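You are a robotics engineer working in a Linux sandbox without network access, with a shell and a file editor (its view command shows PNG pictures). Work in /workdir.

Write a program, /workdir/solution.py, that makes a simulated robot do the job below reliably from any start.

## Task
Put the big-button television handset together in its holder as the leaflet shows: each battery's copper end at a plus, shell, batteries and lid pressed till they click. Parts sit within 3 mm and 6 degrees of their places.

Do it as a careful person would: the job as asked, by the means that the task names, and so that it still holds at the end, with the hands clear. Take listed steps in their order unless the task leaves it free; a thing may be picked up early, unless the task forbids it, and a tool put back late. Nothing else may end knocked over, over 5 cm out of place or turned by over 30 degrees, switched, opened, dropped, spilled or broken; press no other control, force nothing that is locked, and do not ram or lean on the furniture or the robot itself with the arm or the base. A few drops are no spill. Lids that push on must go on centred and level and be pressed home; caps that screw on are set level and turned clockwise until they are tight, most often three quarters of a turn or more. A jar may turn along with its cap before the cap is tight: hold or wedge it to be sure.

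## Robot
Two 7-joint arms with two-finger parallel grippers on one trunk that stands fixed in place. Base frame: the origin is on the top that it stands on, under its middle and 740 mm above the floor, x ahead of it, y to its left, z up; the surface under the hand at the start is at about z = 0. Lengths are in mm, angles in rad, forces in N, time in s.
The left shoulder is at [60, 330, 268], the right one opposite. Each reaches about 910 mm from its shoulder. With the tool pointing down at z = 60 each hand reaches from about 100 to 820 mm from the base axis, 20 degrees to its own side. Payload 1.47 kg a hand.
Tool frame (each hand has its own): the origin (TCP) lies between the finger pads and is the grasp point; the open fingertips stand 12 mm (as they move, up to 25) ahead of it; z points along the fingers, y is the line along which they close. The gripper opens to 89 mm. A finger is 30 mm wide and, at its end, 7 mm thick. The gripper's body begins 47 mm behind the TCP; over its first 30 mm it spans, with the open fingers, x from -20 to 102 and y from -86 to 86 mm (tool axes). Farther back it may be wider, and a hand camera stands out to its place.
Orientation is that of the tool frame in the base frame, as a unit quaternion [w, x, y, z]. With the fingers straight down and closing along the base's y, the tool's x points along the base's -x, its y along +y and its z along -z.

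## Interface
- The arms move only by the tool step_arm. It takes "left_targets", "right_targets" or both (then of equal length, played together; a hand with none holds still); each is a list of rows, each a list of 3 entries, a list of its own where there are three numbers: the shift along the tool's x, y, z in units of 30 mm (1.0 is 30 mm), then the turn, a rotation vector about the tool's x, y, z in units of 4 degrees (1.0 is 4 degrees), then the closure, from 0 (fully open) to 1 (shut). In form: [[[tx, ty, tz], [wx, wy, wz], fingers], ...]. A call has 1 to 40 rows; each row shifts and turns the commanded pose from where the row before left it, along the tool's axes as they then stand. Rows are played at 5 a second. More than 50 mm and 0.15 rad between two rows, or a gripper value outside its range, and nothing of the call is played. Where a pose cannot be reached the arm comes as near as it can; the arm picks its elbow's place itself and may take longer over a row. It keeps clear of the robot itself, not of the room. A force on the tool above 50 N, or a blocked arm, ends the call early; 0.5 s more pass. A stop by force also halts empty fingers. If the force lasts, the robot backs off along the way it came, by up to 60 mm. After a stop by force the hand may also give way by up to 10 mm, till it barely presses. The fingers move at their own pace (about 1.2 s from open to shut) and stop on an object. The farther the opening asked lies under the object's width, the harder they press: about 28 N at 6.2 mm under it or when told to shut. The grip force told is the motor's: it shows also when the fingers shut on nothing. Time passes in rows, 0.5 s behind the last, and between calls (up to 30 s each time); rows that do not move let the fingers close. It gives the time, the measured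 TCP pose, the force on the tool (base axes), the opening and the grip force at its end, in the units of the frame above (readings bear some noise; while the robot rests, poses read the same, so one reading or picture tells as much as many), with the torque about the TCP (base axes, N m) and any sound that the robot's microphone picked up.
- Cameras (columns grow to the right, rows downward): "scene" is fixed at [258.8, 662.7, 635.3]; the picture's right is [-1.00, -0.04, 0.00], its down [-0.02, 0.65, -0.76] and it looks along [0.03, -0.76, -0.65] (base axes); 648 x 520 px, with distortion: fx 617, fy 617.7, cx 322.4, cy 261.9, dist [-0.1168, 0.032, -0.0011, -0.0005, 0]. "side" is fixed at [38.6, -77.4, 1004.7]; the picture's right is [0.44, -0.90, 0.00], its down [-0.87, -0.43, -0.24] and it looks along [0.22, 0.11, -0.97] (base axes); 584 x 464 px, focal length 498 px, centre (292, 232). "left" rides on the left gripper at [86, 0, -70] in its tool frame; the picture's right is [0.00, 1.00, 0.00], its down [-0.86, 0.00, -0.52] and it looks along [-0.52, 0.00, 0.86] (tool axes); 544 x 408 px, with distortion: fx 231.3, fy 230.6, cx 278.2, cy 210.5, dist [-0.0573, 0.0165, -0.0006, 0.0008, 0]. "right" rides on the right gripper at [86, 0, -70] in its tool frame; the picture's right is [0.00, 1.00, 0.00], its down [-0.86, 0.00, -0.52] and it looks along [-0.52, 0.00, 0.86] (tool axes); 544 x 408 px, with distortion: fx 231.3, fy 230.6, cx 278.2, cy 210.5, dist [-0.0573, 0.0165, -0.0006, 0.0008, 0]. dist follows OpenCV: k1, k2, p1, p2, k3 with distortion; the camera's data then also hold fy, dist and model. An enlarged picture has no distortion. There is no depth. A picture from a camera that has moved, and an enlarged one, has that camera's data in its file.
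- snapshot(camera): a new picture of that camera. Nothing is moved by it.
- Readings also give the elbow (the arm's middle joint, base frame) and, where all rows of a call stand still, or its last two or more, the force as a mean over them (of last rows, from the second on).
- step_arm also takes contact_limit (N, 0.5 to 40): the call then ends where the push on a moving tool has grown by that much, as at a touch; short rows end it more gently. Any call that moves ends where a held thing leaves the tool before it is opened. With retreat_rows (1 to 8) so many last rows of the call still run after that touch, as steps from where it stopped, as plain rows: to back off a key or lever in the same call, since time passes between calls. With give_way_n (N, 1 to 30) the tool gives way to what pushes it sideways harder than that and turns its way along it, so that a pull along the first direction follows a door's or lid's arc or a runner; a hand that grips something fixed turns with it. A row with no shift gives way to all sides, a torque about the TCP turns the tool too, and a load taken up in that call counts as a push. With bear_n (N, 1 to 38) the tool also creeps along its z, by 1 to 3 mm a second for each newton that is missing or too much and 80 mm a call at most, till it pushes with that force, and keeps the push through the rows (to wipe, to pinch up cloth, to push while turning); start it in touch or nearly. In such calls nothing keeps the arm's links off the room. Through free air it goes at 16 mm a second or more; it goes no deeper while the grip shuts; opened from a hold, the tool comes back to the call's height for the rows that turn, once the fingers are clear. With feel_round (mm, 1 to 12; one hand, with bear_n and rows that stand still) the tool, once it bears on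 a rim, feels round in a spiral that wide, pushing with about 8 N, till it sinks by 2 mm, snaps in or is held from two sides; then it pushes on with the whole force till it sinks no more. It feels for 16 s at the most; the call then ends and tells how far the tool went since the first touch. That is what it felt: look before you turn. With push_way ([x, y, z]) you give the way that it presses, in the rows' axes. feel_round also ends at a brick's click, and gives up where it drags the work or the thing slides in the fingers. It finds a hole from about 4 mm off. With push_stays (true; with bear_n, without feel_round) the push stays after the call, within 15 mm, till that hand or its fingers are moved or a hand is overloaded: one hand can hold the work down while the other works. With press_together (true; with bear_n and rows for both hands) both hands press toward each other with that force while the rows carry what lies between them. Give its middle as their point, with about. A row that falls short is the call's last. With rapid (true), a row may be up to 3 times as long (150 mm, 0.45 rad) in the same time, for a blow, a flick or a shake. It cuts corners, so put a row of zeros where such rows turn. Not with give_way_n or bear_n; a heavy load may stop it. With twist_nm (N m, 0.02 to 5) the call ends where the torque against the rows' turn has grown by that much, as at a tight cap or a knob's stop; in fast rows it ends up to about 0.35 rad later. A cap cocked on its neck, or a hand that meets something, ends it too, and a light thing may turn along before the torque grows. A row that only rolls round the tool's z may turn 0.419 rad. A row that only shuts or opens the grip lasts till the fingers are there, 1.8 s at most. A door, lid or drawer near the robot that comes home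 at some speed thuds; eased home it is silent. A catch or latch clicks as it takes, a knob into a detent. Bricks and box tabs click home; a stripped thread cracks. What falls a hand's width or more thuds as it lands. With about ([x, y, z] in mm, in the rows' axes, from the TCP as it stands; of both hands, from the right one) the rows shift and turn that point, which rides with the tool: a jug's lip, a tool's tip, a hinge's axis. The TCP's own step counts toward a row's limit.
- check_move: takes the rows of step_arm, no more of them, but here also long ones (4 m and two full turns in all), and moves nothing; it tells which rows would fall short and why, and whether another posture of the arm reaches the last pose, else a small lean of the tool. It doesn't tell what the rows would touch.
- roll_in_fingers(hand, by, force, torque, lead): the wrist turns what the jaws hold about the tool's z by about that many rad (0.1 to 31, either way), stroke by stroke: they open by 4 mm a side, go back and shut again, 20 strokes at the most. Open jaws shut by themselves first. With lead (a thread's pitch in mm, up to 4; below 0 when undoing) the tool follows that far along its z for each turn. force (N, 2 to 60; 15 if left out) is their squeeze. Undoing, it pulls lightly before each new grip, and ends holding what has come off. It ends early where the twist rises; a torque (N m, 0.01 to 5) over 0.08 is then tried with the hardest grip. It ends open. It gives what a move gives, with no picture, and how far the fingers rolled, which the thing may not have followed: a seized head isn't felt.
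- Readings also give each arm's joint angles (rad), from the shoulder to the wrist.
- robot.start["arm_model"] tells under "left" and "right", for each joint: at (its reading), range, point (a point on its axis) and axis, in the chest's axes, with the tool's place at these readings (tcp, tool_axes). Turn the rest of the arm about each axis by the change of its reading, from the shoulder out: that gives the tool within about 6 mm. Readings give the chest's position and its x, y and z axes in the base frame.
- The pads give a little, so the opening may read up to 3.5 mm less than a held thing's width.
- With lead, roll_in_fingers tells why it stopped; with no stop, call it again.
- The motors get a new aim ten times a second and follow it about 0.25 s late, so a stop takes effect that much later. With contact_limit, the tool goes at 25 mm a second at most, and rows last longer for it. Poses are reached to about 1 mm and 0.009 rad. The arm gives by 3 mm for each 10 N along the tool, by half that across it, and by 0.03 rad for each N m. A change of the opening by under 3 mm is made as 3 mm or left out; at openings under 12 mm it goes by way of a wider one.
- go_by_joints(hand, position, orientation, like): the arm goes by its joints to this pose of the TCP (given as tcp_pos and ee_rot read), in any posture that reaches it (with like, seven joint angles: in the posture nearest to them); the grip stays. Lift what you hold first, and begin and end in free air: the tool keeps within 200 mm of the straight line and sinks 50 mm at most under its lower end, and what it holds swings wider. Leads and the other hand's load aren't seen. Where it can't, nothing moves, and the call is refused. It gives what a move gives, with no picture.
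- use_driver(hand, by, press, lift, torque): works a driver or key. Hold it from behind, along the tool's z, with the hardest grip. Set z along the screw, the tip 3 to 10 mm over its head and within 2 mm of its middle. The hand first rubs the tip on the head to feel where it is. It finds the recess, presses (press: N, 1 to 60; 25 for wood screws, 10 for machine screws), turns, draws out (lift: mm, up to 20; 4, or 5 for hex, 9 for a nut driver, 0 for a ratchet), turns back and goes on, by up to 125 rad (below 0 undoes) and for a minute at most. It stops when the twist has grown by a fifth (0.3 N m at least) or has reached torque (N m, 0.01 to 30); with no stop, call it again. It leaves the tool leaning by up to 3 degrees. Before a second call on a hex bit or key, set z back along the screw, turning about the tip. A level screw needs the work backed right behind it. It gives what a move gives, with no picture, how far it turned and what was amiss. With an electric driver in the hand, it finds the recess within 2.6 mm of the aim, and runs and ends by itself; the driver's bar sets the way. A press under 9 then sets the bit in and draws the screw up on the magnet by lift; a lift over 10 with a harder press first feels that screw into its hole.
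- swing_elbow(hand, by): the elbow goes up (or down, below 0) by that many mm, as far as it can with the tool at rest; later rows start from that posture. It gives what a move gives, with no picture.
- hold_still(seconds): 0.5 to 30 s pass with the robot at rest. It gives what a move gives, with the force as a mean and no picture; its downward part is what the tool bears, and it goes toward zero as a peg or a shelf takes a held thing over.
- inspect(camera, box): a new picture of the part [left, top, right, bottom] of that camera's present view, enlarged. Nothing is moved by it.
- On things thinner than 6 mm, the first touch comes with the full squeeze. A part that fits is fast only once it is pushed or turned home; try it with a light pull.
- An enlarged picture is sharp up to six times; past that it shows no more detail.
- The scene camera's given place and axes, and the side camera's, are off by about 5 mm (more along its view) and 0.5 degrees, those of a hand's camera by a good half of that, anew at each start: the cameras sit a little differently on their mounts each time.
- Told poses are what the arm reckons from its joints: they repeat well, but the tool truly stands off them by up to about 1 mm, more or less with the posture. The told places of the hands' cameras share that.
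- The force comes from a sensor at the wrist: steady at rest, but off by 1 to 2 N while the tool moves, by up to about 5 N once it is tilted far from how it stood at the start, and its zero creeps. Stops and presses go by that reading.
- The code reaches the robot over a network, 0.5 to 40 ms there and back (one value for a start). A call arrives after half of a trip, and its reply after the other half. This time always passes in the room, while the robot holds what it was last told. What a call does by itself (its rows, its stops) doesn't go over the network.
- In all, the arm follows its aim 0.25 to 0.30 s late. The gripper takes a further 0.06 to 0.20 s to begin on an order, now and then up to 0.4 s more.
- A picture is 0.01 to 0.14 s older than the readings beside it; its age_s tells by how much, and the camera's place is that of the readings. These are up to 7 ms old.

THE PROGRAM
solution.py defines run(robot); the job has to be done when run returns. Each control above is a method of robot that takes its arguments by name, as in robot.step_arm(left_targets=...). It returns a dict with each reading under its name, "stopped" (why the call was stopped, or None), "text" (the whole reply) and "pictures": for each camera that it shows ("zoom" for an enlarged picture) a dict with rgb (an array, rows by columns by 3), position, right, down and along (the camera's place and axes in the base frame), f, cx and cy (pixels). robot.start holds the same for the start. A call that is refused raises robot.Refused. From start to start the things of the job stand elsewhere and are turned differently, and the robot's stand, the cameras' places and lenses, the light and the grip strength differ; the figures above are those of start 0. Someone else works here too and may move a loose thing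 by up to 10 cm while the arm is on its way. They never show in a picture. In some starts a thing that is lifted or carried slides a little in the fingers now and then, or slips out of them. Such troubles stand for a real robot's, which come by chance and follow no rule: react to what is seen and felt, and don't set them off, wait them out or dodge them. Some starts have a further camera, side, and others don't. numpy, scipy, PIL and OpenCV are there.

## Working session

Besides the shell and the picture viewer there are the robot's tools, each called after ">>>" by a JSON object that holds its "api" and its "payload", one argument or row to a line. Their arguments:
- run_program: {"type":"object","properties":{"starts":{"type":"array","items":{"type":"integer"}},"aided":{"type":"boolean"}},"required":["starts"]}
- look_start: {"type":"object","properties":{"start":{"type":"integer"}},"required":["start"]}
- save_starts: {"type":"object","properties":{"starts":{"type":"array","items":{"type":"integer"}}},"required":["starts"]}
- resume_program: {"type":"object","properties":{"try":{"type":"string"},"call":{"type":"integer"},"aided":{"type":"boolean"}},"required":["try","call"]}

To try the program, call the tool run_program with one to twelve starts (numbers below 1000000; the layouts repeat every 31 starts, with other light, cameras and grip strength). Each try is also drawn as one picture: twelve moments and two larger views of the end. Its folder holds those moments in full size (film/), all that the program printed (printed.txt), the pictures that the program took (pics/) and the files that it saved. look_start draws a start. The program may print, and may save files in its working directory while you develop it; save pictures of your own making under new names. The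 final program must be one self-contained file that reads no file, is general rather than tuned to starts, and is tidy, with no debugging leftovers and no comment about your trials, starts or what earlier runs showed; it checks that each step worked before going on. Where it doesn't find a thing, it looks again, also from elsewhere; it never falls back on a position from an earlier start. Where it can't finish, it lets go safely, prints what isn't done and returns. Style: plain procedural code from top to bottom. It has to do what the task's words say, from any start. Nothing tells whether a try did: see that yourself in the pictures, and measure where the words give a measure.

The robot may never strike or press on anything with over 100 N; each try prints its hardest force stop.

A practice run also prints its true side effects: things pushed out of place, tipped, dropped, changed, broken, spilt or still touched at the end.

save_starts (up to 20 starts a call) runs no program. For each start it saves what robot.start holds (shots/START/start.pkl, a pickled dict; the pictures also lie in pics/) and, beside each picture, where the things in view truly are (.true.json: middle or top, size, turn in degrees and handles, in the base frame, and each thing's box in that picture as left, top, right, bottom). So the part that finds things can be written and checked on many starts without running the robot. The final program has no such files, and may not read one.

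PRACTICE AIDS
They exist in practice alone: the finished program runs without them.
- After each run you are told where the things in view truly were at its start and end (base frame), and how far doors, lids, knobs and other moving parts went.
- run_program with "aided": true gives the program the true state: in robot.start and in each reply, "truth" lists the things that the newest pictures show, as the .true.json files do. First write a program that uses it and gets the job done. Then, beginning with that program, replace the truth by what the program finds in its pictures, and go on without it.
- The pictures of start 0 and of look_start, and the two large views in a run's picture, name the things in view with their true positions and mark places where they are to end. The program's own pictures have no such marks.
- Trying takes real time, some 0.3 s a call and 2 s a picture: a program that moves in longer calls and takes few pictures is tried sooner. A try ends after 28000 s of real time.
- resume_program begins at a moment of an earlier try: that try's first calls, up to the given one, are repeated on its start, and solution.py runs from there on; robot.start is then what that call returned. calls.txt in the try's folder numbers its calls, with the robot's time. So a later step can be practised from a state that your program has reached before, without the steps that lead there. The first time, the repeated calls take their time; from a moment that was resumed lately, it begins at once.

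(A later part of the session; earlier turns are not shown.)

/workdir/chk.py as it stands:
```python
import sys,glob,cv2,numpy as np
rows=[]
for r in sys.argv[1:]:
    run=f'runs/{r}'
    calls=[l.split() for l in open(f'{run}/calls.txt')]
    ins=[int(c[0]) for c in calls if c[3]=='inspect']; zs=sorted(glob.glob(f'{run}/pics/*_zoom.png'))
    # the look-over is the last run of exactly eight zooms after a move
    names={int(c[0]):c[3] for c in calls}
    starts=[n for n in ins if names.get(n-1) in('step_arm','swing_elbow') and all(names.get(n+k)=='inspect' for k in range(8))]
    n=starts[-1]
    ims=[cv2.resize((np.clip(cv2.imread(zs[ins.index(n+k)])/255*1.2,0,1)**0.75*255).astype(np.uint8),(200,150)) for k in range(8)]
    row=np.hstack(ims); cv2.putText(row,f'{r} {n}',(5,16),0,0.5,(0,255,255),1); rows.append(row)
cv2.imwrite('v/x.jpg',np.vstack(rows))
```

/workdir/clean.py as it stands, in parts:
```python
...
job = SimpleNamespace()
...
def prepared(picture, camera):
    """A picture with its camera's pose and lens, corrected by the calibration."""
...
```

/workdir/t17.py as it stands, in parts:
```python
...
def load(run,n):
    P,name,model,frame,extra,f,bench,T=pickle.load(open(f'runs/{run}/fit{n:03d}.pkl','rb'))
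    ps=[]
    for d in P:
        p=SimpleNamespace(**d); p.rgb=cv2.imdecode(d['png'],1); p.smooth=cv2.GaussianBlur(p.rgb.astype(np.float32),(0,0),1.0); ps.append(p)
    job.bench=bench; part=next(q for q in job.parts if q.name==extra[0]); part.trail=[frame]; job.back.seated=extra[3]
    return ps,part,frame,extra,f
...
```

View /workdir/v/x.jpg

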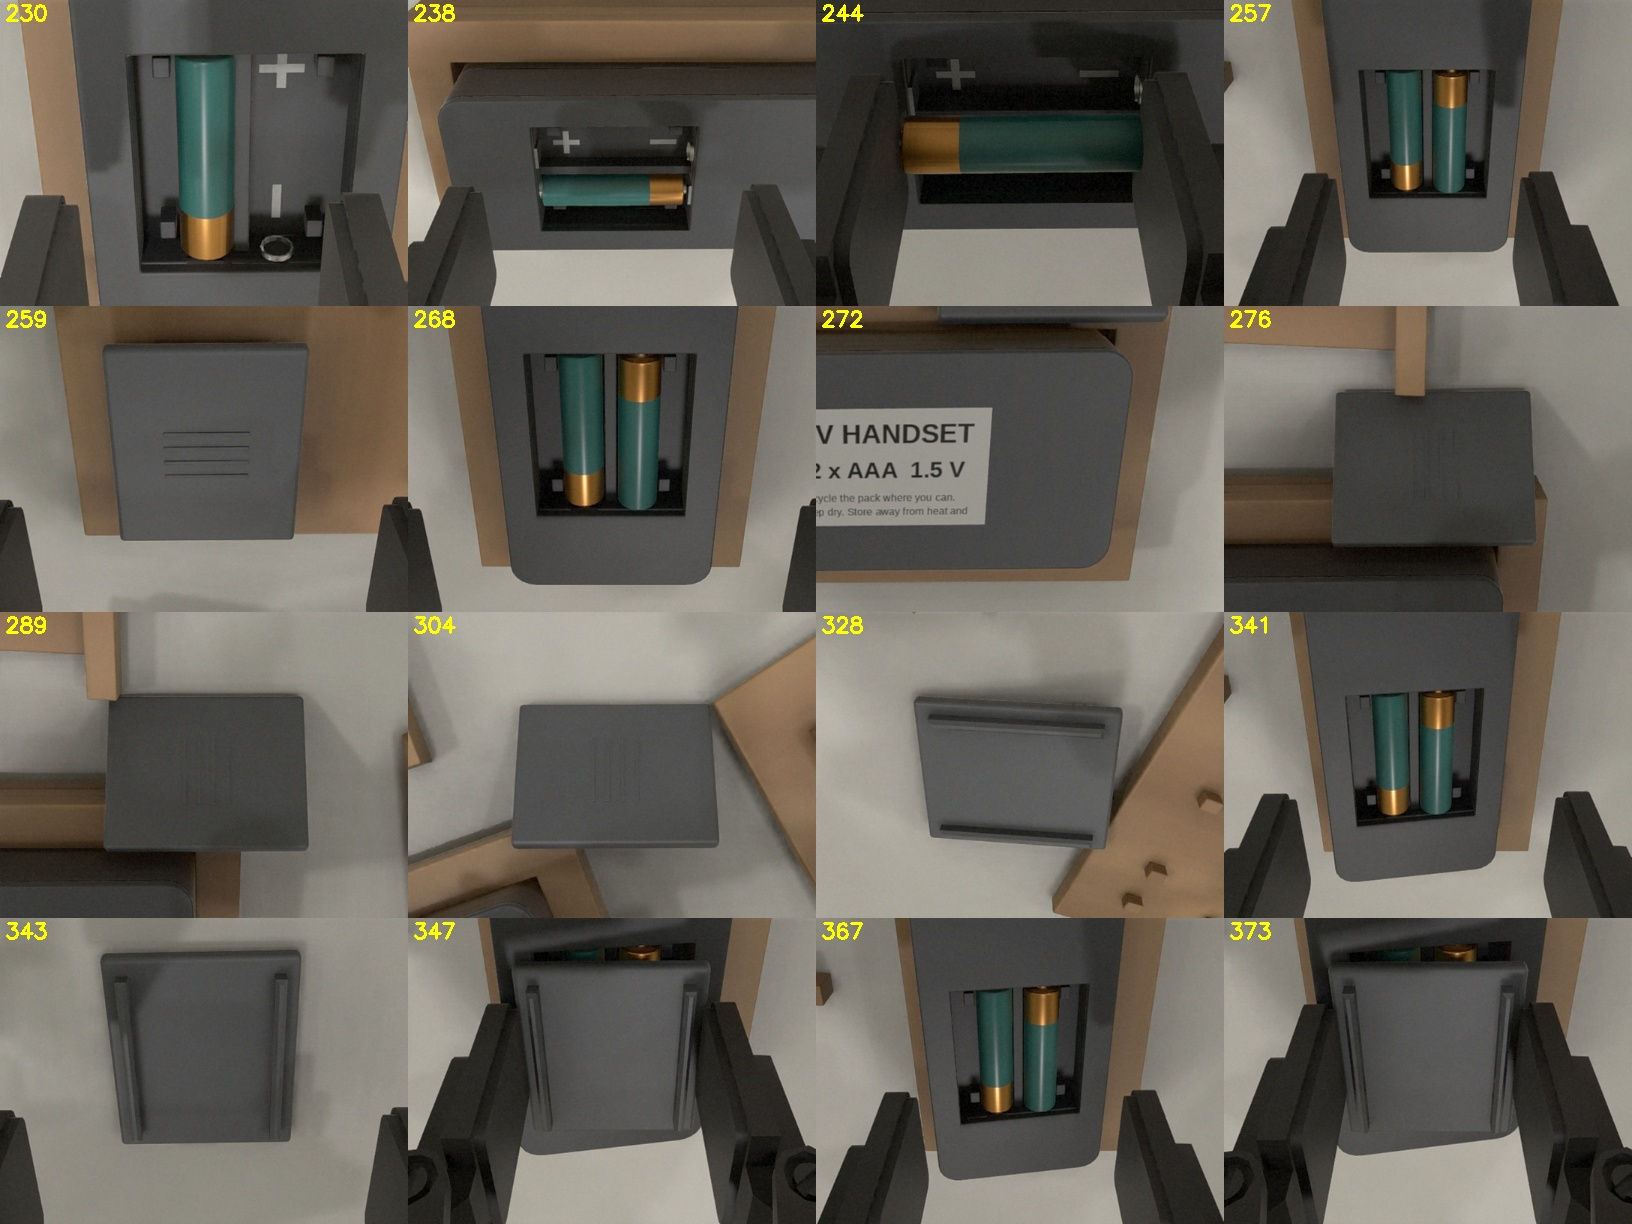

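```bash
cd /workdir; cat src/f_look.py; cat src/x_debug.py; cat rs.py; cat mk.sh
```

```text
def level(frame):
    return pose((*frame[:2, 3], 0), yaw_of(frame))


def search_views():
    """Views in which to look for the holder: those of the start, then new ones from high up."""
    yield from [job.first_views[name] for name in ("scene", "right", "left", "side") if name in job.first_views]
    for way in (-45, 0, 45):
        for hand in SIDE:
            yaw = way * SIDE[hand]
            go(hand, hand_pose((*(SHOULDER[hand] + 380 * pose(yaw=yaw)[:2, 0]), 330), yaw), 330)
            yield snapshot(hand)
            yield snapshot("scene")


def shell_in(view):
    """The front shell's frame as the view shows it, or None."""
    for patch in patches(view, job.shell)[:3]:
        frame, share = identify(view, job.shell, patch)
        if share > 0.5:
            return frame
    return None


def find_holder():
    for view in search_views():
        frame = shell_in(view)
        if frame is not None:
            job.bench = level(frame)
            return
    raise Unfinished("the front shell was not found")


def close_ups(part, frame, span=0):
    """Enlarged pictures of a part that is taken to be at that frame."""
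    span = max(span, min(part.patch[0] + 40, 110))
    return [enlarge(hand_view(job.hand), apply(frame, (*spot, height_of(part))), span) for spot in part.spots]


def shell_model():
    """What there is to see of the front shell."""
    return [hole for hole, part in zip(HOLES, job.parts) if not part.seated] + RIM + POSTS


def calibrate(hand):
    """Finds how the hand's camera really sits, and the shell's true place, from views of the shell."""
    job.mount[hand] = (np.eye(4), 1.0)
    model, middle = shell_model(), pose((0, 0, 17))
    out = job.bench[:2, 3] - SHOULDER[hand]
    shots = []
    for wound, distance, sight in ((40, 260, (-0.3, 0, 1)), (100, 170, (-0.6, 0.35, 1)), (200, 170, (-0.5, -0.3, 1)),
                                   (150, 220, (-0.2, 0.3, 1))):
        yaw = np.degrees(np.arctan2(out[1], out[0])) + SIDE[hand] * wound
        views = [viewpoint(apply(job.bench, (0, 0, 17)), distance, yaw + turn, 0, sight)
                 for turn in (0, 15, -15, 30, -30, 45, -45)]
        go(hand, min(views, key=lambda frame: max(strain(hand, frame), 10)), 100)
        if not shots and len(job.mount) == 1:
            seen = shell_in(snapshot(hand))
            job.bench = job.bench if seen is None else level(seen)
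        pictures = close_ups(job.shell, job.bench)
        frame, _ = search(pictures[0], model, [lying(pictures[0], job.shell, job.bench, z) for z in (-7, 0, 7)], 8)
        for _ in range(2):
            frame, share = fit(pictures, model, frame, (5, 5, 5, 1, 1, 2), 2.5)
        if share > 0.55:
            shots.append((pictures, frame))
    if len(shots) < 2:
        del job.mount[hand]
        return

    def misfit(x):
        errors = [x / (3, 3, 4, 0.4, 0.4, 0.4, 0.5, 50, 50, 0.7, 50)]
        for pictures, frame in shots:
            seen = inv(pictures[0].pose) @ frame @ middle
            seen[2, 3] *= 1 + x[6] / 100
            error = inv(job.bench @ pose(x[7:10], x[10]) @ middle) @ pictures[0].pose @ twist(
                x[:3], np.radians(x[3:6])) @ seen
            errors += [error[:3, 3] / 0.2, np.degrees(turn_of(error)) / (0.2, 0.2, 0.06)]
        return np.concatenate(errors)

    job.bench = level(job.bench)
    x = least_squares(misfit, np.zeros(11)).x
    job.mount[hand] = (twist(x[:3], np.radians(x[3:6])), 1 + x[6] / 100)
    job.shell.place = job.bench = job.bench @ pose(x[7:10], x[10])


def use(hand):
    """Makes this the working hand."""
    if hand != job.hand:
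        park(OTHER[hand])
        job.hand = hand


def calibrate_hands():
    """Calibrates the camera of each hand that reaches the holder, the nearer one last."""
    for hand in sorted(SIDE, key=lambda hand: -norm(job.bench[:2, 3] - SHOULDER[hand])):
        if min(strain(hand, job.bench @ hand_pose((0, 0, 100), yaw)) for yaw in range(0, 360, 90)) < 10:
            use(hand)
            calibrate(hand)
    if not job.mount:
        raise Unfinished("no hand's camera shows the front shell")
    if job.hand not in job.mount:
        use(*job.mount)


def off_holder(frame):
    return (abs(apply(inv(job.bench), frame[:3, 3])[:2]) > (111, 41)).any()


def is_new(part, frame):
    """Whether what shows at that frame is not another part, whose place is known."""
    return all(norm(frame[:3, 3] - other.place[:3, 3]) > 7 for other in job.parts
               if other.place is not None and (other.model is part.model or not other.seated))


def pick_out(view, part, guesses):
    """The frame at which the view shows a missing part, at a patch or near one of the guesses, or None."""
    spots = [patch for patch in patches(view, part) if is_new(part, patch) and (part.trail or off_holder(patch))]
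    best, most = None, 0.58
    for spot, slack in [*product(spots[:4], [0]), *product(guesses, [6])]:
        frame, share = identify(view, part, spot, slack)
        if share > most and is_new(part, frame) and (part.patch[0] > 100 or has_colour(view, part, frame)):
            best, most = frame, share
        if most > 0.72:
            break
    return best


def blind(frame, point):
    """Whether the robot's mast hides the point from the camera of a hand at that pose."""
    return hidden(np.array([point]), apply(frame, CAMERA), MAST)[0]


def look_down(point, distance, heading):
    """Has the working hand look down on the point, along the heading if that is easy; tells whether it can."""
    def cost(frame):
        return effort(job.hand, frame) + 10 * abs(np.sin(np.radians(yaw_of(frame) - heading)))

    job.closure[job.hand] = 0.0
    views = [viewpoint(point, distance, heading + turn, lean) for turn in range(0, 360, 30) for lean in (15, 0, -15)]
    for view in sorted(views, key=cost):
        if strain(job.hand, view) < 100 and not blind(view, point) and in_reach(job.hand, view, 100):
            return go(job.hand, view, 100)
    return False


def survey(part):
    """Makes sure, from close by, of a part that has been found astray; forgets its trail if it lies as if set down."""
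    frame, part.place = part.place, None
    if look_down(apply(frame, (0, 0, height_of(part))), 140 + 0.45 * part.patch[0], yaw_of(frame) + 90):
        frame, share = identify(hand_view(job.hand), part, frame)
        if share > (0.55 if part.button else 0.7) and is_new(part, frame):
            part.place = frame
            if frame[2, 2] > 0.9999 and min(abs(frame[2, 3] - z) for z in (part.rest, part.foot)) < 0.5:
                part.trail = []


def look_for(part):
    """Looks where a part may have fallen, then over the table from one place after another, till it shows."""
    across = yaw_of(job.bench) + 90
    looks = [(apply(job.bench, (*spot, 0)), 340, across, []) for spot in (
        (0, -120), (0, 60), (-190, -20), (190, -60), (-170, -170), (60, -220), (-200, 130), (0, 0))]
    if part.trail:
        middle = np.mean([frame[:3, 3] for frame in part.trail], 0)
        guesses = [] if part.button else part.trail
        looks = [(middle, 220 + 0.4 * part.patch[0], heading, guesses) for heading in (across, across + 90)] + looks
    for hand, (point, distance, heading, guesses) in product(sorted(job.mount, key=job.hand.__ne__), looks):
        use(hand)
        if not look_down(point, distance, heading):
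            continue
        view = snapshot(hand)
        for other in job.parts:
            if other.place is None:
                other.place = pick_out(view, other, guesses if other is part else [])
        if part.place is not None and part.trail:
            survey(part)
        if part.place is not None:
            return
    if part.trail:
        raise Unfinished(f"the {part.name} was not found")
    lose(part, [job.bench])
    look_for(part)


def lose(part, frames):
    """Notes that a part may have fallen near those frames."""
    part.place, part.trail = None, []
    for frame in frames:
        spot = raised(level(frame), part.foot + (40 if job.back.seated else 15))
        if all(norm(spot[:3, 3] - other[:3, 3]) > 12 for other in part.trail):
            part.trail.append(spot)

# ======== development only
import pickle,time,sys
np.set_printoptions(precision=2,suppress=True,linewidth=170)
_log=open('log.txt','w'); _n=[0]; _calls=[0]
def log(*a): print(f"[{_calls[0]} {job.now['time_s']:.0f}s]",*a,file=_log,flush=True)
def fs(f):
    return f"({f[0,3]:.2f},{f[1,3]:.2f},{f[2,3]:.2f} y{yaw_of(f):.2f} t{np.degrees(np.arcsin(f[2,0])):.1f},{np.degrees(np.arcsin(f[2,1])):.1f})"
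def fb(f): return fs(f if job.bench is None else inv(job.bench)@f)
_fit=fit; _quiet=[False]; _slid=[]
def _show(who,pictures,model,frame,f,sh,extra=None):
    _n[0]+=1
    name=next((k for k,v in globals().items() if v is model),'shell')
    log(f'fit#{_n[0]}',who,name,f'{sh:.2f}',fb(f),'d',fs(inv(frame)@f))
    ims=[]
    for p in pictures:
        im=(np.clip(p.rgb[:,:,::-1]/255*1.3,0,1)**0.7*255).astype(np.uint8).copy()
        pts=visible_edges(p,model,f)[0]
        for u in project(p,apply(f,pts)): cv2.circle(im,tuple(np.round(u*4).astype(int).tolist()),3,(0,255,255),-1,cv2.LINE_AA,2)
        ims.append(im)
    if extra is not None: pickle.dump(([{**{k:v for k,v in vars(p).items() if k not in('smooth','rgb')},'png':cv2.imencode('.png',p.rgb)[1]} for p in pictures],name,model,frame,extra,f,job.bench,tool(job.hand or 'left')),open(f'fit{_n[0]:03d}.pkl','wb'))
    cv2.imwrite(f'fit{_n[0]:03d}.jpg',np.hstack(ims))
def fit(pictures,model,frame,freedom,reach=1.5):
    f,sh=_fit(pictures,model,frame,freedom,reach)
    if sys._getframe(1).f_code.co_name=='<genexpr>' and sys._getframe(2).f_code.co_name=='sits_well': _slid.append(round(sh,2)); len(_slid)==4 and (log('slid',_slid),_slid.clear())
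    elif not _quiet[0]: _show(sys._getframe(1).f_code.co_name,pictures,model,frame,f,sh,(freedom,reach) if SAVE else None)
    return f,sh
_match=match
def match(pictures,part,frame,turns,span):
    _quiet[0]=True; f,sh=_match(pictures,part,frame,turns,span); _quiet[0]=False
    _show(sys._getframe(1).f_code.co_name.replace('<genexpr>','identify')+'*'*bool(part.trail),pictures,part.model,frame,f,sh,(part.name,list(turns),span,job.back.seated) if part.trail or SAVE else None)
    return f,sh
class _Robot:
    def __init__(s,r): s.r=r; s.start=r.start; s.Refused=r.Refused
    def __getattr__(s,k):
        def f(**a):
            r=getattr(s.r,k)(**a); _calls[0]+=1
            if k not in('inspect','snapshot','check_move'):
                h=a.get('hand') or ('left' if 'left_targets' in a else 'right' if 'right_targets' in a else job.hand); job.now.update(r)
                o={x:y for x,y in a.items() if 'targets' not in x}
                ex={x:y for x,y in r.items() if not x.startswith(('left','right','chest','head','stop')) and x not in('text','pictures','time_s','stopped','truth')}
                fr=sys._getframe(1); names=[]
                while fr and len(names)<5: names.append(fr.f_code.co_name); fr=fr.f_back
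                log(k[:4],h[0],'/'.join(n for n in names if n not in('call','play','w'))[:24],len(a.get(h+'_targets',[])),fb(tool(h)),'F',np.round(r[h+'_force'],1),'o',r[h+'_opening'],"J%.1f,%.1f,%.1f"%tuple(r[h+'_joint angles'][:3]),o or '',(r['stopped'] or '').split('; the comm')[0],str(ex or '').replace('\n',' '))
            return r
        return f
def _wrap(name):
    g=globals()[name]
    def w(*a,**k):
        if name=='pick_up' and not a[0].tipping: save_state()
        r=g(*a,**k)
        if name=='go' and not r: log('GO FAILED',a[0],fb(a[1]),'at',fb(tool(a[0])),np.round(job.now[a[0]+'_joint angles'],2))
        if name=='calibrate' and a[0] in job.mount: m=job.mount[a[0]]; log('mount',m[0][:3,3],np.degrees(turn_of(m[0])),round(m[1],4),'bench',fs(job.bench))
        if name=='plan': log('==== plan',a[0].name,job.hand,a[0].turn,a[0].slant,'TIP' if a[0].tipping else 'TRAIL' if a[0].trail else '',fb(a[0].place))
        if name in('locate','grasp','sits_well','lower_in','shows_seated') and not r:
            log('!!!! FAILED',name,a[0].name); say(name[:4],a[0])
        if name=='go' and not r and not QUIET: print(_calls[0],'go',str(job.now['stopped']).split('): ')[-1][4:16],end='; ')
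        if name=='drag': say('drag',a[0])
        if name=='set_down': say('tip' if a[0].tipping else 'down',a[0])
        return r
    globals()[name]=w
def save_state():
    fv={k:{a:(b if a not in('rgb','smooth') else getattr(b,'shape',b)) for a,b in vars(v).items()} for k,v in job.first_views.items()}
    pickle.dump(dict(mount=job.mount,closure=job.closure,aim=job.aim,bench=job.bench,hand=job.hand,le=job.leaflet_end,fv=fv,parts=[{k:getattr(p,k) for k in('place','seated','seat','trail','failed','way','barred')} for p in [job.shell]+job.parts]),open(f'state{_calls[0]:04d}.pkl','wb'))
def load_state(robot,S):
    job.robot,job.now=robot,dict(robot.start)
    job.shell=thing("front shell", HOLES, None, (196, 56), spots=[(-45, 0), (45, 0)]); job.parts=handset_parts(job.shell)
    job.back=job.parts[9]; job.clicks=0; job.load=None; job.leaflet_end=S.get('le',-300)
    for k in('mount','closure','aim','bench','hand'): setattr(job,k,S[k])
    job.first_views={k:SimpleNamespace(**{**v,'rgb':np.zeros(v['rgb'],np.uint8)}) for k,v in S['fv'].items()}
    for p,d in zip([job.shell]+job.parts,S['parts']): vars(p).update(d); p.failed=list(p.failed); p.barred=list(p.barred)
SAVE=False; QUIET=False
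def say(what,part): print(what,end=' ') if QUIET else print(_calls[0],what,part.name.replace(' button',''),end='; ')
for _k in('go','calibrate','plan','pick_up','locate','grasp','sits_well','lower_in','shows_seated','set_down','drag'): _wrap(_k)
_pa=plus_ahead
def plus_ahead(p,s):
    r=_pa(p,s); log('plus',r); cv2.imwrite('plus.jpg',p.rgb[:,:,::-1]); return r
_ir=in_reach
def in_reach(h,g,*a):
    r=_ir(h,g,*a)
    if not r: log('no reach',sys._getframe(1).f_code.co_name,h,fb(g))
    return r
_hc=has_colour
def has_colour(v,p,f):
    r=_hc(v,p,f)
    if not r: log('no colour',p.name,fb(f))
    return r
_run=run
def run(robot): _run(_Robot(robot))
"""rs.py RUN CALL [body.py]: build a solution that resumes from a saved state"""
import sys,base64,subprocess,glob
run,call=sys.argv[1],int(sys.argv[2])
S=base64.b64encode(open(max(f for f in glob.glob(f"runs/{run}/state*.pkl") if int(f[-8:-4])<=call),"rb").read()).decode()
body=open(sys.argv[3]).read() if len(sys.argv)>3 else ''
open('/tmp/extra.py','w').write(f'''
import base64
def begin(robot):
    load_state(robot,pickle.loads(base64.b64decode("{S}")))
    _calls[0]={call}; job.now.setdefault('time_s',0); call("hold_still",seconds=0.5)
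def find_holder(): pass
def calibrate_hands(): pass
_as0=assemble
def assemble(part):
    if not part.seated: _as0(part)
_cb=check_buttons; _rm=read_marks
def check_buttons(b):
    if not job.parts[8].seated and not SKIP: _cb(b)
def read_marks(b):
    if not SKIP or not READ: _rm(b)
SKIP=False; READ=False
'''+body)
subprocess.run(['./mk.sh','/tmp/extra.py'])
#!/bin/bash
cd /workdir; cat $(ls src/[a-w]*_*.py | LC_ALL=C sort) > clean.py
python - <<'PY'
import re
s = open('clean.py').read()
s = re.sub(r'\n+(# -{20,})', r'\n\n\n\1', s)
open('clean.py', 'w').write(s)
PY
if [ "$1" = clean ]; then cp clean.py solution.py; else cat clean.py src/x_debug.py $1 > solution.py; fi
python -c "import ast;ast.parse(open('solution.py').read())" && wc -l clean.py
```

```bash
cd /workdir; cat src/c_camera.py src/d_fit.py src/e_find.py; cat drop_s.py; cat ed.py
```

```text
# ---------------------------------------------------------------- pictures

def camera_pose(picture):
    axes = np.c_[picture["right"], picture["down"], picture["along"]]
    return twist(picture["position"], Rotation.from_matrix(axes).as_rotvec())


def tip_length(opening):
    """How far the fingertips stand ahead of the TCP."""
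    return np.interp(opening, (27, 45, 62, 89), (25.3, 23.4, 20.6, 12.2))


def in_front(camera):
    """The fingers that stand in a hand camera's view, as a list of model and frame."""
    if camera not in SIDE:
        return []
    tip, gap = tip_length(job.now[camera + "_opening"]), job.now[camera + "_opening"] + 3
    fingers = [prism(oblong(33, thickness, 0, side * (gap + thickness) / 2), tip - back, 40)
               for side in (-1, 1) for thickness, back in ((7, -0.5), (13, 7), (40, 35))]
    return [(fingers + [prism(oblong(70, 170), -40, 60)], tool(camera))]


def prepared(picture, camera):
    """A picture with its camera's pose and lens, corrected by the calibration."""
    mount, lens = job.mount.get(camera, (np.eye(4), 1.0))
    smooth = cv2.GaussianBlur(picture["rgb"].astype(np.float32), (0, 0), 1.0)
    return SimpleNamespace(
        rgb=picture["rgb"], smooth=smooth, grain=1.5 + 1.5 * np.median(norm(smooth[2:] - smooth[:-2], axis=2)),
        camera=camera, pose=camera_pose(picture) @ mount, dist=picture.get("dist"), in_front=in_front(camera),
        focal=lens * np.array([picture["f"], picture.get("fy", picture["f"])]),
        centre=np.array([picture["cx"], picture["cy"]]))


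def project(picture, points):
    local = apply(inv(picture.pose), points)
    depth = np.maximum(local[..., 2], 1e-3)
    x, y = np.clip(local[..., 0] / depth, -2, 2), np.clip(local[..., 1] / depth, -2, 2)
    if picture.dist is not None:
        k1, k2, p1, p2, k3 = picture.dist
        r2 = x * x + y * y
        radial = 1 + r2 * (k1 + r2 * (k2 + r2 * k3))
        x, y = (x * radial + 2 * p1 * x * y + p2 * (r2 + 2 * x * x),
                y * radial + 2 * p2 * x * y + p1 * (r2 + 2 * y * y))
    return np.stack([x, y], -1) * picture.focal + picture.centre


def snapshot(camera):
    return prepared(job.robot.snapshot(camera=camera)["pictures"][camera], camera)


def hand_view(hand):
    """Where a hand's camera looks now, without a new picture."""
    view = copy(job.first_views[hand])
    view.pose = tool(hand) @ job.first_views[hand].on_tool @ job.mount[hand][0]
    return view


def enlarge(view, point, span):
    """An enlarged picture, about span mm wide, of what the view shows round the point."""
    size = np.array(view.rgb.shape[1::-1])
    width = span * view.focal[0] / apply(inv(view.pose), point)[2]
    half = np.clip(width / size[0], 1 / 6, 0.9) * size / 2
    middle = np.clip(project(view, point), half, size - half)
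    box = np.r_[middle - half, middle + half].round().astype(int).tolist()
    return prepared(job.robot.inspect(camera=view.camera, box=box)["pictures"]["zoom"], view.camera)

# ---------------------------------------------------------------- fitting models to pictures

def hidden(points, eye, model):
    """Which points a prism of the model hides from the eye; all in the model's frame."""
    out = np.zeros(len(points), bool)
    for solid in model:
        if solid.top > solid.bottom:
            start, end = apply(inv(solid.axes), points), apply(inv(solid.axes), eye)
            sides = np.roll(solid.corners, -1, 0) - solid.corners
            sides = sides[:, ::-1] * (1, -1) / norm(sides, axis=1)[:, None]
            faces = np.vstack([np.c_[sides, np.zeros(len(sides))], (0, 0, 1), (0, 0, -1)])
            limits = np.r_[(sides * solid.corners).sum(1), solid.top, -solid.bottom] - 0.15
            slope = (end - start) @ faces.T + 1e-9
            crossing = (limits - start @ faces.T) / slope
            out |= np.where(slope < 0, crossing, 0).max(1) < np.where(slope > 0, crossing, 1).min(1)
    return out


def prism_edges(solid, eye):
    """Rows of point, outward normal across the line of sight and tint along the edges of a prism."""
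    eye = apply(inv(solid.axes), eye)
    low, high = [np.c_[solid.corners, np.full(len(solid.corners), z)] for z in (solid.bottom, solid.top)]
    starts, ends = high, np.roll(high, -1, 0)
    if solid.top > solid.bottom:
        facing = np.cross(ends - high, eye - high)[:, 2] < 0
        upright = (facing != np.roll(facing, 1)) | (len(high) == 4)
        starts, ends = np.vstack([starts, low, low[upright]]), np.vstack([ends, np.roll(low, -1, 0), high[upright]])
    lengths = norm(ends - starts, axis=1)
    counts = np.ceil(np.minimum(lengths / 1.4, 2.2 * np.sqrt(lengths))).astype(int)
    parts = np.concatenate([(np.arange(count) + 1) / (count + 1) for count in counts])
    along = np.repeat(ends - starts, counts, 0)
    points = np.repeat(starts, counts, 0) + parts[:, None] * along
    normals = np.cross(points - eye, along)
    outward = np.where((normals * (points - (low + high).mean(0) / 2)).sum(1) < 0, -1, 1)
    normals *= (outward / norm(normals, axis=1))[:, None]
    return np.c_[apply(solid.axes, points), normals @ solid.axes[:3, :3].T, np.tile(solid.tint, (len(points), 1))]


def visible_edges(picture, model, frame):
    eye = apply(inv(frame), picture.pose[:3, 3])
    edges = np.vstack([prism_edges(solid, eye) for solid in model])
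    pixels = project(picture, apply(frame, edges[:, :3]))
    edges = edges[((pixels > 5) & (pixels < np.array(picture.rgb.shape[1::-1]) - 6)).all(1)]
    for other, place in [(model, frame), *picture.in_front]:
        points = apply(inv(place) @ frame, edges[:, :3])
        edges = edges[~hidden(points, apply(inv(place), picture.pose[:3, 3]), other)]
    return edges[:, :3], edges[:, 3:6], edges[:, 6:]


def sample(image, pixels):
    flat = pixels.reshape(len(pixels), -1, 2).astype(np.float32)
    return cv2.remap(image, flat, None, cv2.INTER_LINEAR, borderMode=cv2.BORDER_REPLICATE).reshape(
        *pixels.shape[:-1], 3)


def contrast(change, tints):
    """The strength of edges from the change of colour across them (edge, trial, colour)."""
    tinted = np.maximum((change * tints[:, None]).sum(2), 0)
    return np.where(tints.any(1)[:, None], tinted, norm(change, axis=2))


def pixel_size(picture, frame):
    return norm(frame[:3, 3] - picture.pose[:3, 3]) / picture.focal[0]


def search(picture, model, frames, span):
    """Of the frames, each shifted level by up to span mm, the one whose edges show best; gives it and its score."""
    ticks = np.linspace(-span, span, 17)
    shifts = np.stack(np.meshgrid(ticks, ticks, [0]), -1).reshape(-1, 3)
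    blur = max(span / 14 / pixel_size(picture, frames[0]), 1)
    image = cv2.GaussianBlur(picture.rgb.astype(np.float32), (0, 0), blur)
    best, most = frames[0], 0
    for frame in frames:
        points, normals, tints = visible_edges(picture, model, frame)
        if len(points) > 10:
            some = slice(None, None, len(points) // 150 + 1)
            points, normals = apply(frame, points[some]), normals[some] @ frame[:3, :3].T
            across = project(picture, points + 0.1 * normals) - project(picture, points)
            across *= (blur / norm(across, axis=1))[:, None]
            pixels = project(picture, points[:, None] + shifts)
            change = sample(image, pixels - across[:, None]) - sample(image, pixels + across[:, None])
            strength = contrast(change, tints[some])
            scores = (strength / (strength + 10)).sum(0) / max(len(points), 70)
            if scores.max() > most:
                best, most = pose(shifts[scores.argmax()]) @ frame, scores.max()
    return best, most


def edge_offsets(picture, model, frame, reach):
    """For each edge point: how a twist of the frame moves it, and how far off the picture shows it (or nan)."""
    points, normals, tints = visible_edges(picture, model, frame)
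    if len(points) == 0:
        return np.zeros((0, 7))
    pixels = project(picture, apply(frame, points))
    across = (project(picture, apply(frame, points + 0.01 * normals)) - pixels) * 100
    scale = norm(across, axis=1)
    across /= scale[:, None]
    count = int(np.clip(reach * np.median(scale), 3, 50))
    ticks = np.arange(-count - 1, count + 2)
    strips = (pixels[:, None, None] + ticks[:, None, None] * across[:, None, None]
              + np.arange(-2, 3)[:, None] * (across[:, ::-1] * (1, -1))[:, None, None])
    colours = sample(picture.smooth, strips).mean(2)
    strength = contrast(colours[:, :-2] - colours[:, 2:], tints)
    peaks = (strength[:, 1:-1] >= np.maximum(strength[:, :-2], strength[:, 2:])) & (strength[:, 1:-1] > picture.grain)
    index = (peaks * np.sqrt(strength[:, 1:-1]) * np.exp(-(ticks[2:-2] / count) ** 2)).argmax(1)
    before, peak, after = [strength[np.arange(len(points)), index + k] for k in range(3)]
    offsets = ticks[index + 2] + (after - before) / np.maximum(2 * (2 * peak - before - after), 1e-6)
    return np.c_[normals, np.cross(points, normals), np.where(peaks.any(1), offsets / scale, np.nan)]


def fit(pictures, model, frame, freedom, reach=1.5):
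    """Moves the frame till the model's edges lie on those in the pictures; gives it and the share that do.

    freedom is how far it may be off along (mm) and about (degrees) its own axes."""
    stiffness = (np.array(freedom) * np.repeat([1, np.pi / 180], 3)) ** -2.0
    close = max(0.25, 1.2 * max(pixel_size(picture, frame) for picture in pictures))
    moved = np.zeros(6)
    for within in np.geomspace(max(reach, 2 * close), 2 * close, 6):
        edges = np.vstack([edge_offsets(picture, model, frame, within) for picture in pictures])
        seen = edges[~np.isnan(edges[:, 6])]
        if len(seen) < 20:
            return frame, 0.0
        levers, offsets, step = seen[:, :6], seen[:, 6], np.zeros(6)
        for spread in within * np.array([0.7, 0.5, 0.35, 0.35]):
            weights = (1 + ((offsets - levers @ step) / spread) ** 2) ** -2 / spread ** 2 / 4
            step = np.linalg.solve(levers.T * weights @ levers + np.diag(stiffness),
                                   levers.T * weights @ offsets - stiffness * moved)
        frame, moved = frame @ twist(step[:3], step[3:]), moved + step
    return frame, (abs(offsets - levers @ step) < close).sum() / max(len(edges), 70)

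# ---------------------------------------------------------------- finding things

def height_of(part):
    """The height in its own frame at which a part shows its colour."""
    return 0.0 if part.model is BATTERY else min(part.model[0].top + 2, 20)


def on_level(view, pixels, z):
    """The points at height z that the view shows at these pixels."""
    matrix = np.vstack([np.c_[np.diag(view.focal), view.centre], (0, 0, 1)])
    lens = np.zeros(5) if view.dist is None else np.array(view.dist, float)
    rays = cv2.undistortPoints(np.array(pixels, float).reshape(-1, 1, 2), matrix, lens)[:, 0]
    rays = np.c_[rays, np.ones(len(rays))] @ view.pose[:3, :3].T
    return view.pose[:3, 3] + rays * ((z - view.pose[2, 3]) / np.minimum(rays[:, 2:], -0.05))


def in_work_area(view, point):
    """Whether a point lies on the table before the leaflet and is not behind the fingers or the robot's mast."""
    for model, frame in [*view.in_front, (MAST, np.eye(4))]:
        if hidden(apply(inv(frame), [point]), apply(inv(frame), view.pose[:3, 3]), model)[0]:
            return False
    if job.bench is None:
        return norm(point) < 1000
    if min(norm(point[:2] - column) for column in SHOULDER.values()) < 75:
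        return False
    x, y, _ = apply(inv(job.bench), point)
    return -460 < x < 400 and -380 < y < (330 if x < -200 else 175 if x < 245 else 135)


def colour_masks(view, part):
    """Where the view has about the part's colour, at several thresholds; the grey parts are a little bluish."""
    white = np.median(view.smooth[:250].reshape(-1, 3), 0).astype(np.float32)
    hue, saturation, value = cv2.split(cv2.cvtColor(view.rgb / white, cv2.COLOR_RGB2HSV))
    if part.colour is not None:
        near = abs(wrap(hue - part.colour[0])) < (28 if part.model is BOARD else 13)
        return [near & (saturation > share * part.colour[1]) for share in (0.3, 0.5, 0.75, 0.9)]
    bands = [(0, high) for high in (0.45, 0.55, 0.65, 0.75)]
    if part.trail:
        bands += [(low, low + 0.33) for low in (0.3, 0.37, 0.44, 0.52, 0.6)]
    red, _, blue = cv2.split(view.smooth / white)
    shades = [(low < value) & (value < high) for low, high in bands]
    shades += [(blue > ratio * red) & (blue < 0.9) for ratio in (1.07, 1.14)]
    return [(saturation < 0.28) & shade for shade in shades]


def has_colour(view, part, frame):
    """Whether the view shows a small part's colour where that part would be."""
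    points, _, tints = visible_edges(view, part.model, frame)
    inside = (points[(tints != WOOD).any(1)] + (0, 0, height_of(part))) / 2
    columns, rows = project(view, apply(frame, inside)).astype(int).T
    return len(points) > 30 and np.any(colour_masks(view, part), 0)[rows, columns].mean() > 0.5


def patches(view, part):
    """Frames of the patches in the view that have about the part's colour and size, the likeliest first."""
    found, astray = [], bool(part.trail)
    thinnest = 1 + 2 * (part.patch[1] // 20) * astray
    for mask in colour_masks(view, part):
        mask = cv2.morphologyEx(mask.astype(np.uint8), cv2.MORPH_OPEN, np.ones((thinnest, thinnest)))
        for contour in cv2.findContours(mask, cv2.RETR_LIST, cv2.CHAIN_APPROX_SIMPLE)[0]:
            if cv2.contourArea(contour, True) < -6:
                outline = on_level(view, contour, part.rest + height_of(part))[:, :2].astype(np.float32)
                centre, size, angle = cv2.minAreaRect(outline)
                misfit = abs((np.sort(size)[::-1] - part.patch) / (9 + 0.14 * part.patch)).max()
                filled = cv2.contourArea(outline) / (size[0] * size[1] + 1)
                if misfit < 1 + 0.6 * astray and filled > 0.55 and in_work_area(view, np.array([*centre, part.rest])):
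                    found.append((misfit - filled, pose((*centre, part.rest), angle + 90 * (size[0] < size[1]))))
    frames = []
    for misfit, frame in sorted(found, key=lambda entry: entry[0]):
        if all(norm(frame[:3, 3] - other[:3, 3]) > 9 for other in frames):
            frames.append(frame)
    return frames


def along_sight(picture, point, z):
    """The point at height z that the picture shows in the same spot as the given one."""
    eye = picture.pose[:3, 3]
    return eye + (point - eye) * (z - eye[2]) / (point[2] - eye[2])


def lying(picture, part, frame, z, roll=0.0, pitch=0.0):
    """The frame of a part that shows where the given one does, but lies at that height and tilt."""
    middle = (0, 0, height_of(part))
    tilted = pose(along_sight(picture, apply(frame, middle), z + middle[2]), yaw_of(frame), pitch)
    return tilted @ twist(turn=(np.radians(roll), 0, 0)) @ inv(pose(middle))


def plain_lies(picture, part, frame):
    """The ways in which a part that is laid out or set down may lie, each with its freedom."""
    ways = [(z, 0) for z in {part.rest, part.foot}]
    if part.model is BATTERY:
        ways += [(13.25, 0), (9.9, 12.7), (9.9, -12.7)]
    depth = 5 if part is job.shell else 0.15
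    return [(lying(picture, part, frame, z, 0, slope), (5, 5, depth + bool(slope), 0.01, 0.1 + bool(slope), 10))
            for z, slope in ways]


def stray_lies(picture, part, frame):
    """The ways in which a part that has fallen may lie, each with its freedom."""
    roll, pitch = np.minimum(900 / part.patch[::-1], 25) * (part.model is not BATTERY, 1)
    tilts = set(product((0, roll, -roll), (0, pitch, -pitch)))
    if part.button:
        tilts |= {(180, 0), *[tilt for angle in (68, -68, 120, -120) for tilt in ((angle, 0), (0, angle))]}
        levels = (0, 19)
    else:
        tilts |= {(2 * roll, 0), (-2 * roll, 0), (0, 2 * pitch), (0, -2 * pitch)}
        levels = (0, 12, 24, 42) if job.back.seated else (0, 12, 24)
    frames = [frame] + [lying(picture, part, frame, part.foot + z, *tilt) for z, tilt in product(levels, tilts)]
    return [(frame, (6, 6, 10, roll + 0.01, pitch, 15)) for frame in frames]


def match(pictures, part, frame, turns, span):
    """The best fit of a part that lies within span mm of the frame, turned about so far; gives frame and share."""
    def likeliest(lies):
        found = []
        for lie, freedom in lies(pictures[0], part, frame):
            middle = pose(apply(lie, (0, 0, height_of(part))))
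            frames = [middle @ pose(yaw=turn) @ inv(middle) @ lie for turn in turns]
            found.append((*search(pictures[0], part.model, frames, span), freedom))
        return sorted(found, key=lambda entry: -entry[1])[:14]

    fits = [fit(pictures, part.model, found, freedom, 2.2) for found, _, freedom in likeliest(plain_lies)]
    for found, _, freedom in likeliest(stray_lies) if part.trail else []:
        found, _ = fit(pictures, part.model, found, freedom, 2.2 + 0.02 * part.patch[0])
        found, share = fit(pictures, part.model, found, freedom, 2.2)
        fits.append((found, share - 0.05))
    return max(fits, key=lambda entry: entry[1])


def identify(view, part, patch, slack=0):
    """Fits the part to an enlarged picture of a patch, or of what lies near it; gives its frame and share."""
    span = 7 + 0.02 * part.patch[0] + slack
    picture = enlarge(view, apply(patch, (0, 0, height_of(part))), 1.2 * part.patch[0] + 26 + 2 * span)
    turns = range(0, part.symmetry, 10)
    if part.model is BATTERY and not slack:
        return max((match([picture], part, patch @ pose(yaw=turn) @ pose((5, 0, 0)), range(-12, 13, 4), span)
                    for turn in (0, 180)), key=lambda entry: entry[1])
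    if not (part.button or part.model is BATTERY):
        skews = range(-15, 16, 3) if slack else range(-6, 7, 2)
        turns = [turn + skew for turn in range(0, part.symmetry, 180) for skew in skews]
    return match([picture], part, patch, turns, span)

import random
_drop={}; _play=play; _assemble=assemble
def play(hand,frames,**o):
    if _drop and job.closure[hand]==1 and frames is getattr(job,'way',None) and sys._getframe(3).f_code.co_name=='put_in':
        part,rng=_drop.pop('it')
        a=rng.uniform(0,360); r=rng.uniform(1,3.5)
        end=pose(r*pose(yaw=a)[:3,0]+(0,0,rng.uniform(0,6)))@frames[-1]@pose(yaw=rng.uniform(-5,5))
        _play(hand,frames[:-1]+[end,end])
        set_opening(hand,part.width+10); set_opening(hand,0)
        log('#### DROP',part.name,r,a); print('|',part.name[:3]+part.name.split()[1][:3],_calls[0],end=': ')
        return {'stopped':'dropped'}
    return _play(hand,frames,**o)
def assemble(part):
    rng=random.Random(int(abs(job.bench[0,3]*1e5))+len(part.name)*7+[p.name for p in job.parts].index(part.name))
    if part.name in DROPS and part.name not in _done: _drop['it']=(part,rng); _done.add(part.name)
    _assemble(part)
_done=set()
DROPS=('big button','first rocker','round button','green button','circuit board','back shell','first battery','battery lid')
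QUIET=True
_ss=settle_shell
def settle_shell():
    n=_calls[0]; _ss(); print(f'settle{_calls[0]-n}',end=' ')
def sub(f,a,b,n=1):
    f='/workdir/src/'+f+'.py'; s=open(f).read(); assert a in s,(f,a); open(f,'w').write(s.replace(a,b) if n==0 else s.replace(a,b,n))
def cut(f,a,b,new):
    f='/workdir/src/'+f+'.py'; s=open(f).read(); i=s.index(a); j=s.index(b,i+1) if b else len(s); open(f,'w').write(s[:i]+new+s[j:])
```

```bash
cd /workdir; python chk.py 103_start257; ls -la v/x.jpg; df -h /workdir | tail -1
```

```text
-rw-r--r-- 1 agent agent 69778 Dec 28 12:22 v/x.jpg
/dev/vda        252G   17G   65G  21% /
```

View /workdir/v/x.jpg

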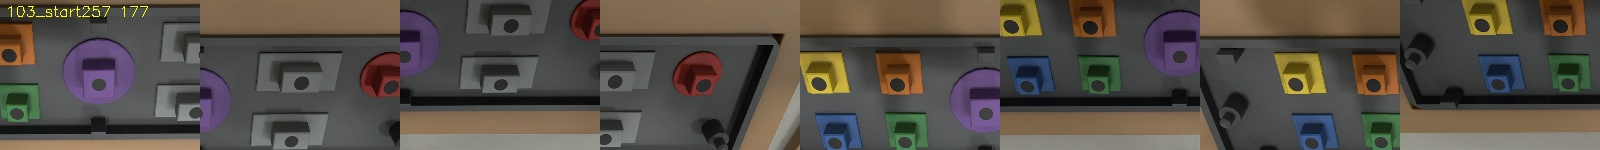

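```bash
cd /workdir; cat > t_lid.py <<'EOF'
import sys,glob,json,cv2,numpy as np
exec(open('clean.py').read())
run='runs/103_start265'
calls=[l.split() for l in open(f'{run}/calls.txt')]
ins=[int(c[0]) for c in calls if c[3]=='inspect']; zs=sorted(glob.glob(f'{run}/pics/*_zoom.png'))
def pic(z):
    d=json.load(open(z[:-4]+'.json')); d['rgb']=cv2.imread(z)[:,:,::-1].copy(); job.mount={}
    return prepared(d,'x')
print(json.load(open(zs[ins.index(343)][:-4]+'.json')))
ims=[]
for n in (328,343,369,395,531,534,566,593):
    n=min(ins,key=lambda k:abs(k-n)); z=zs[ins.index(n)]
    im=cv2.imread(z); im=(np.clip(im/255*1.3,0,1)**0.7*255).astype(np.uint8); cv2.putText(im,str(n),(5,20),0,0.7,(0,255,255),2); ims.append(im); print(n,z,im.shape)
cv2.imwrite('v/x.jpg',np.vstack([np.hstack(ims[i:i+4]) for i in range(0,8,4)]))
EOF
python t_lid.py
```

```text
{'position': [582.6, -479.7, 130.9], 'right': [-0.177, -0.9842, -0.0061], 'down': [-0.8418, 0.1481, 0.519], 'along': [-0.5098, 0.097, -0.8548], 'f': 852.1, 'cx': 276.7, 'cy': 148.3, 'age_s': 0.122}
328 runs/103_start265/pics/369_zoom.png (410, 544, 3)
343 runs/103_start265/pics/385_zoom.png (410, 544, 3)
369 runs/103_start265/pics/413_zoom.png (410, 544, 3)
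395 runs/103_start265/pics/441_zoom.png (410, 544, 3)
531 runs/103_start265/pics/584_zoom.png (410, 544, 3)
534 runs/103_start265/pics/587_zoom.png (410, 544, 3)
566 runs/103_start265/pics/620_zoom.png (410, 544, 3)
593 runs/103_start265/pics/648_zoom.png (410, 544, 3)
```

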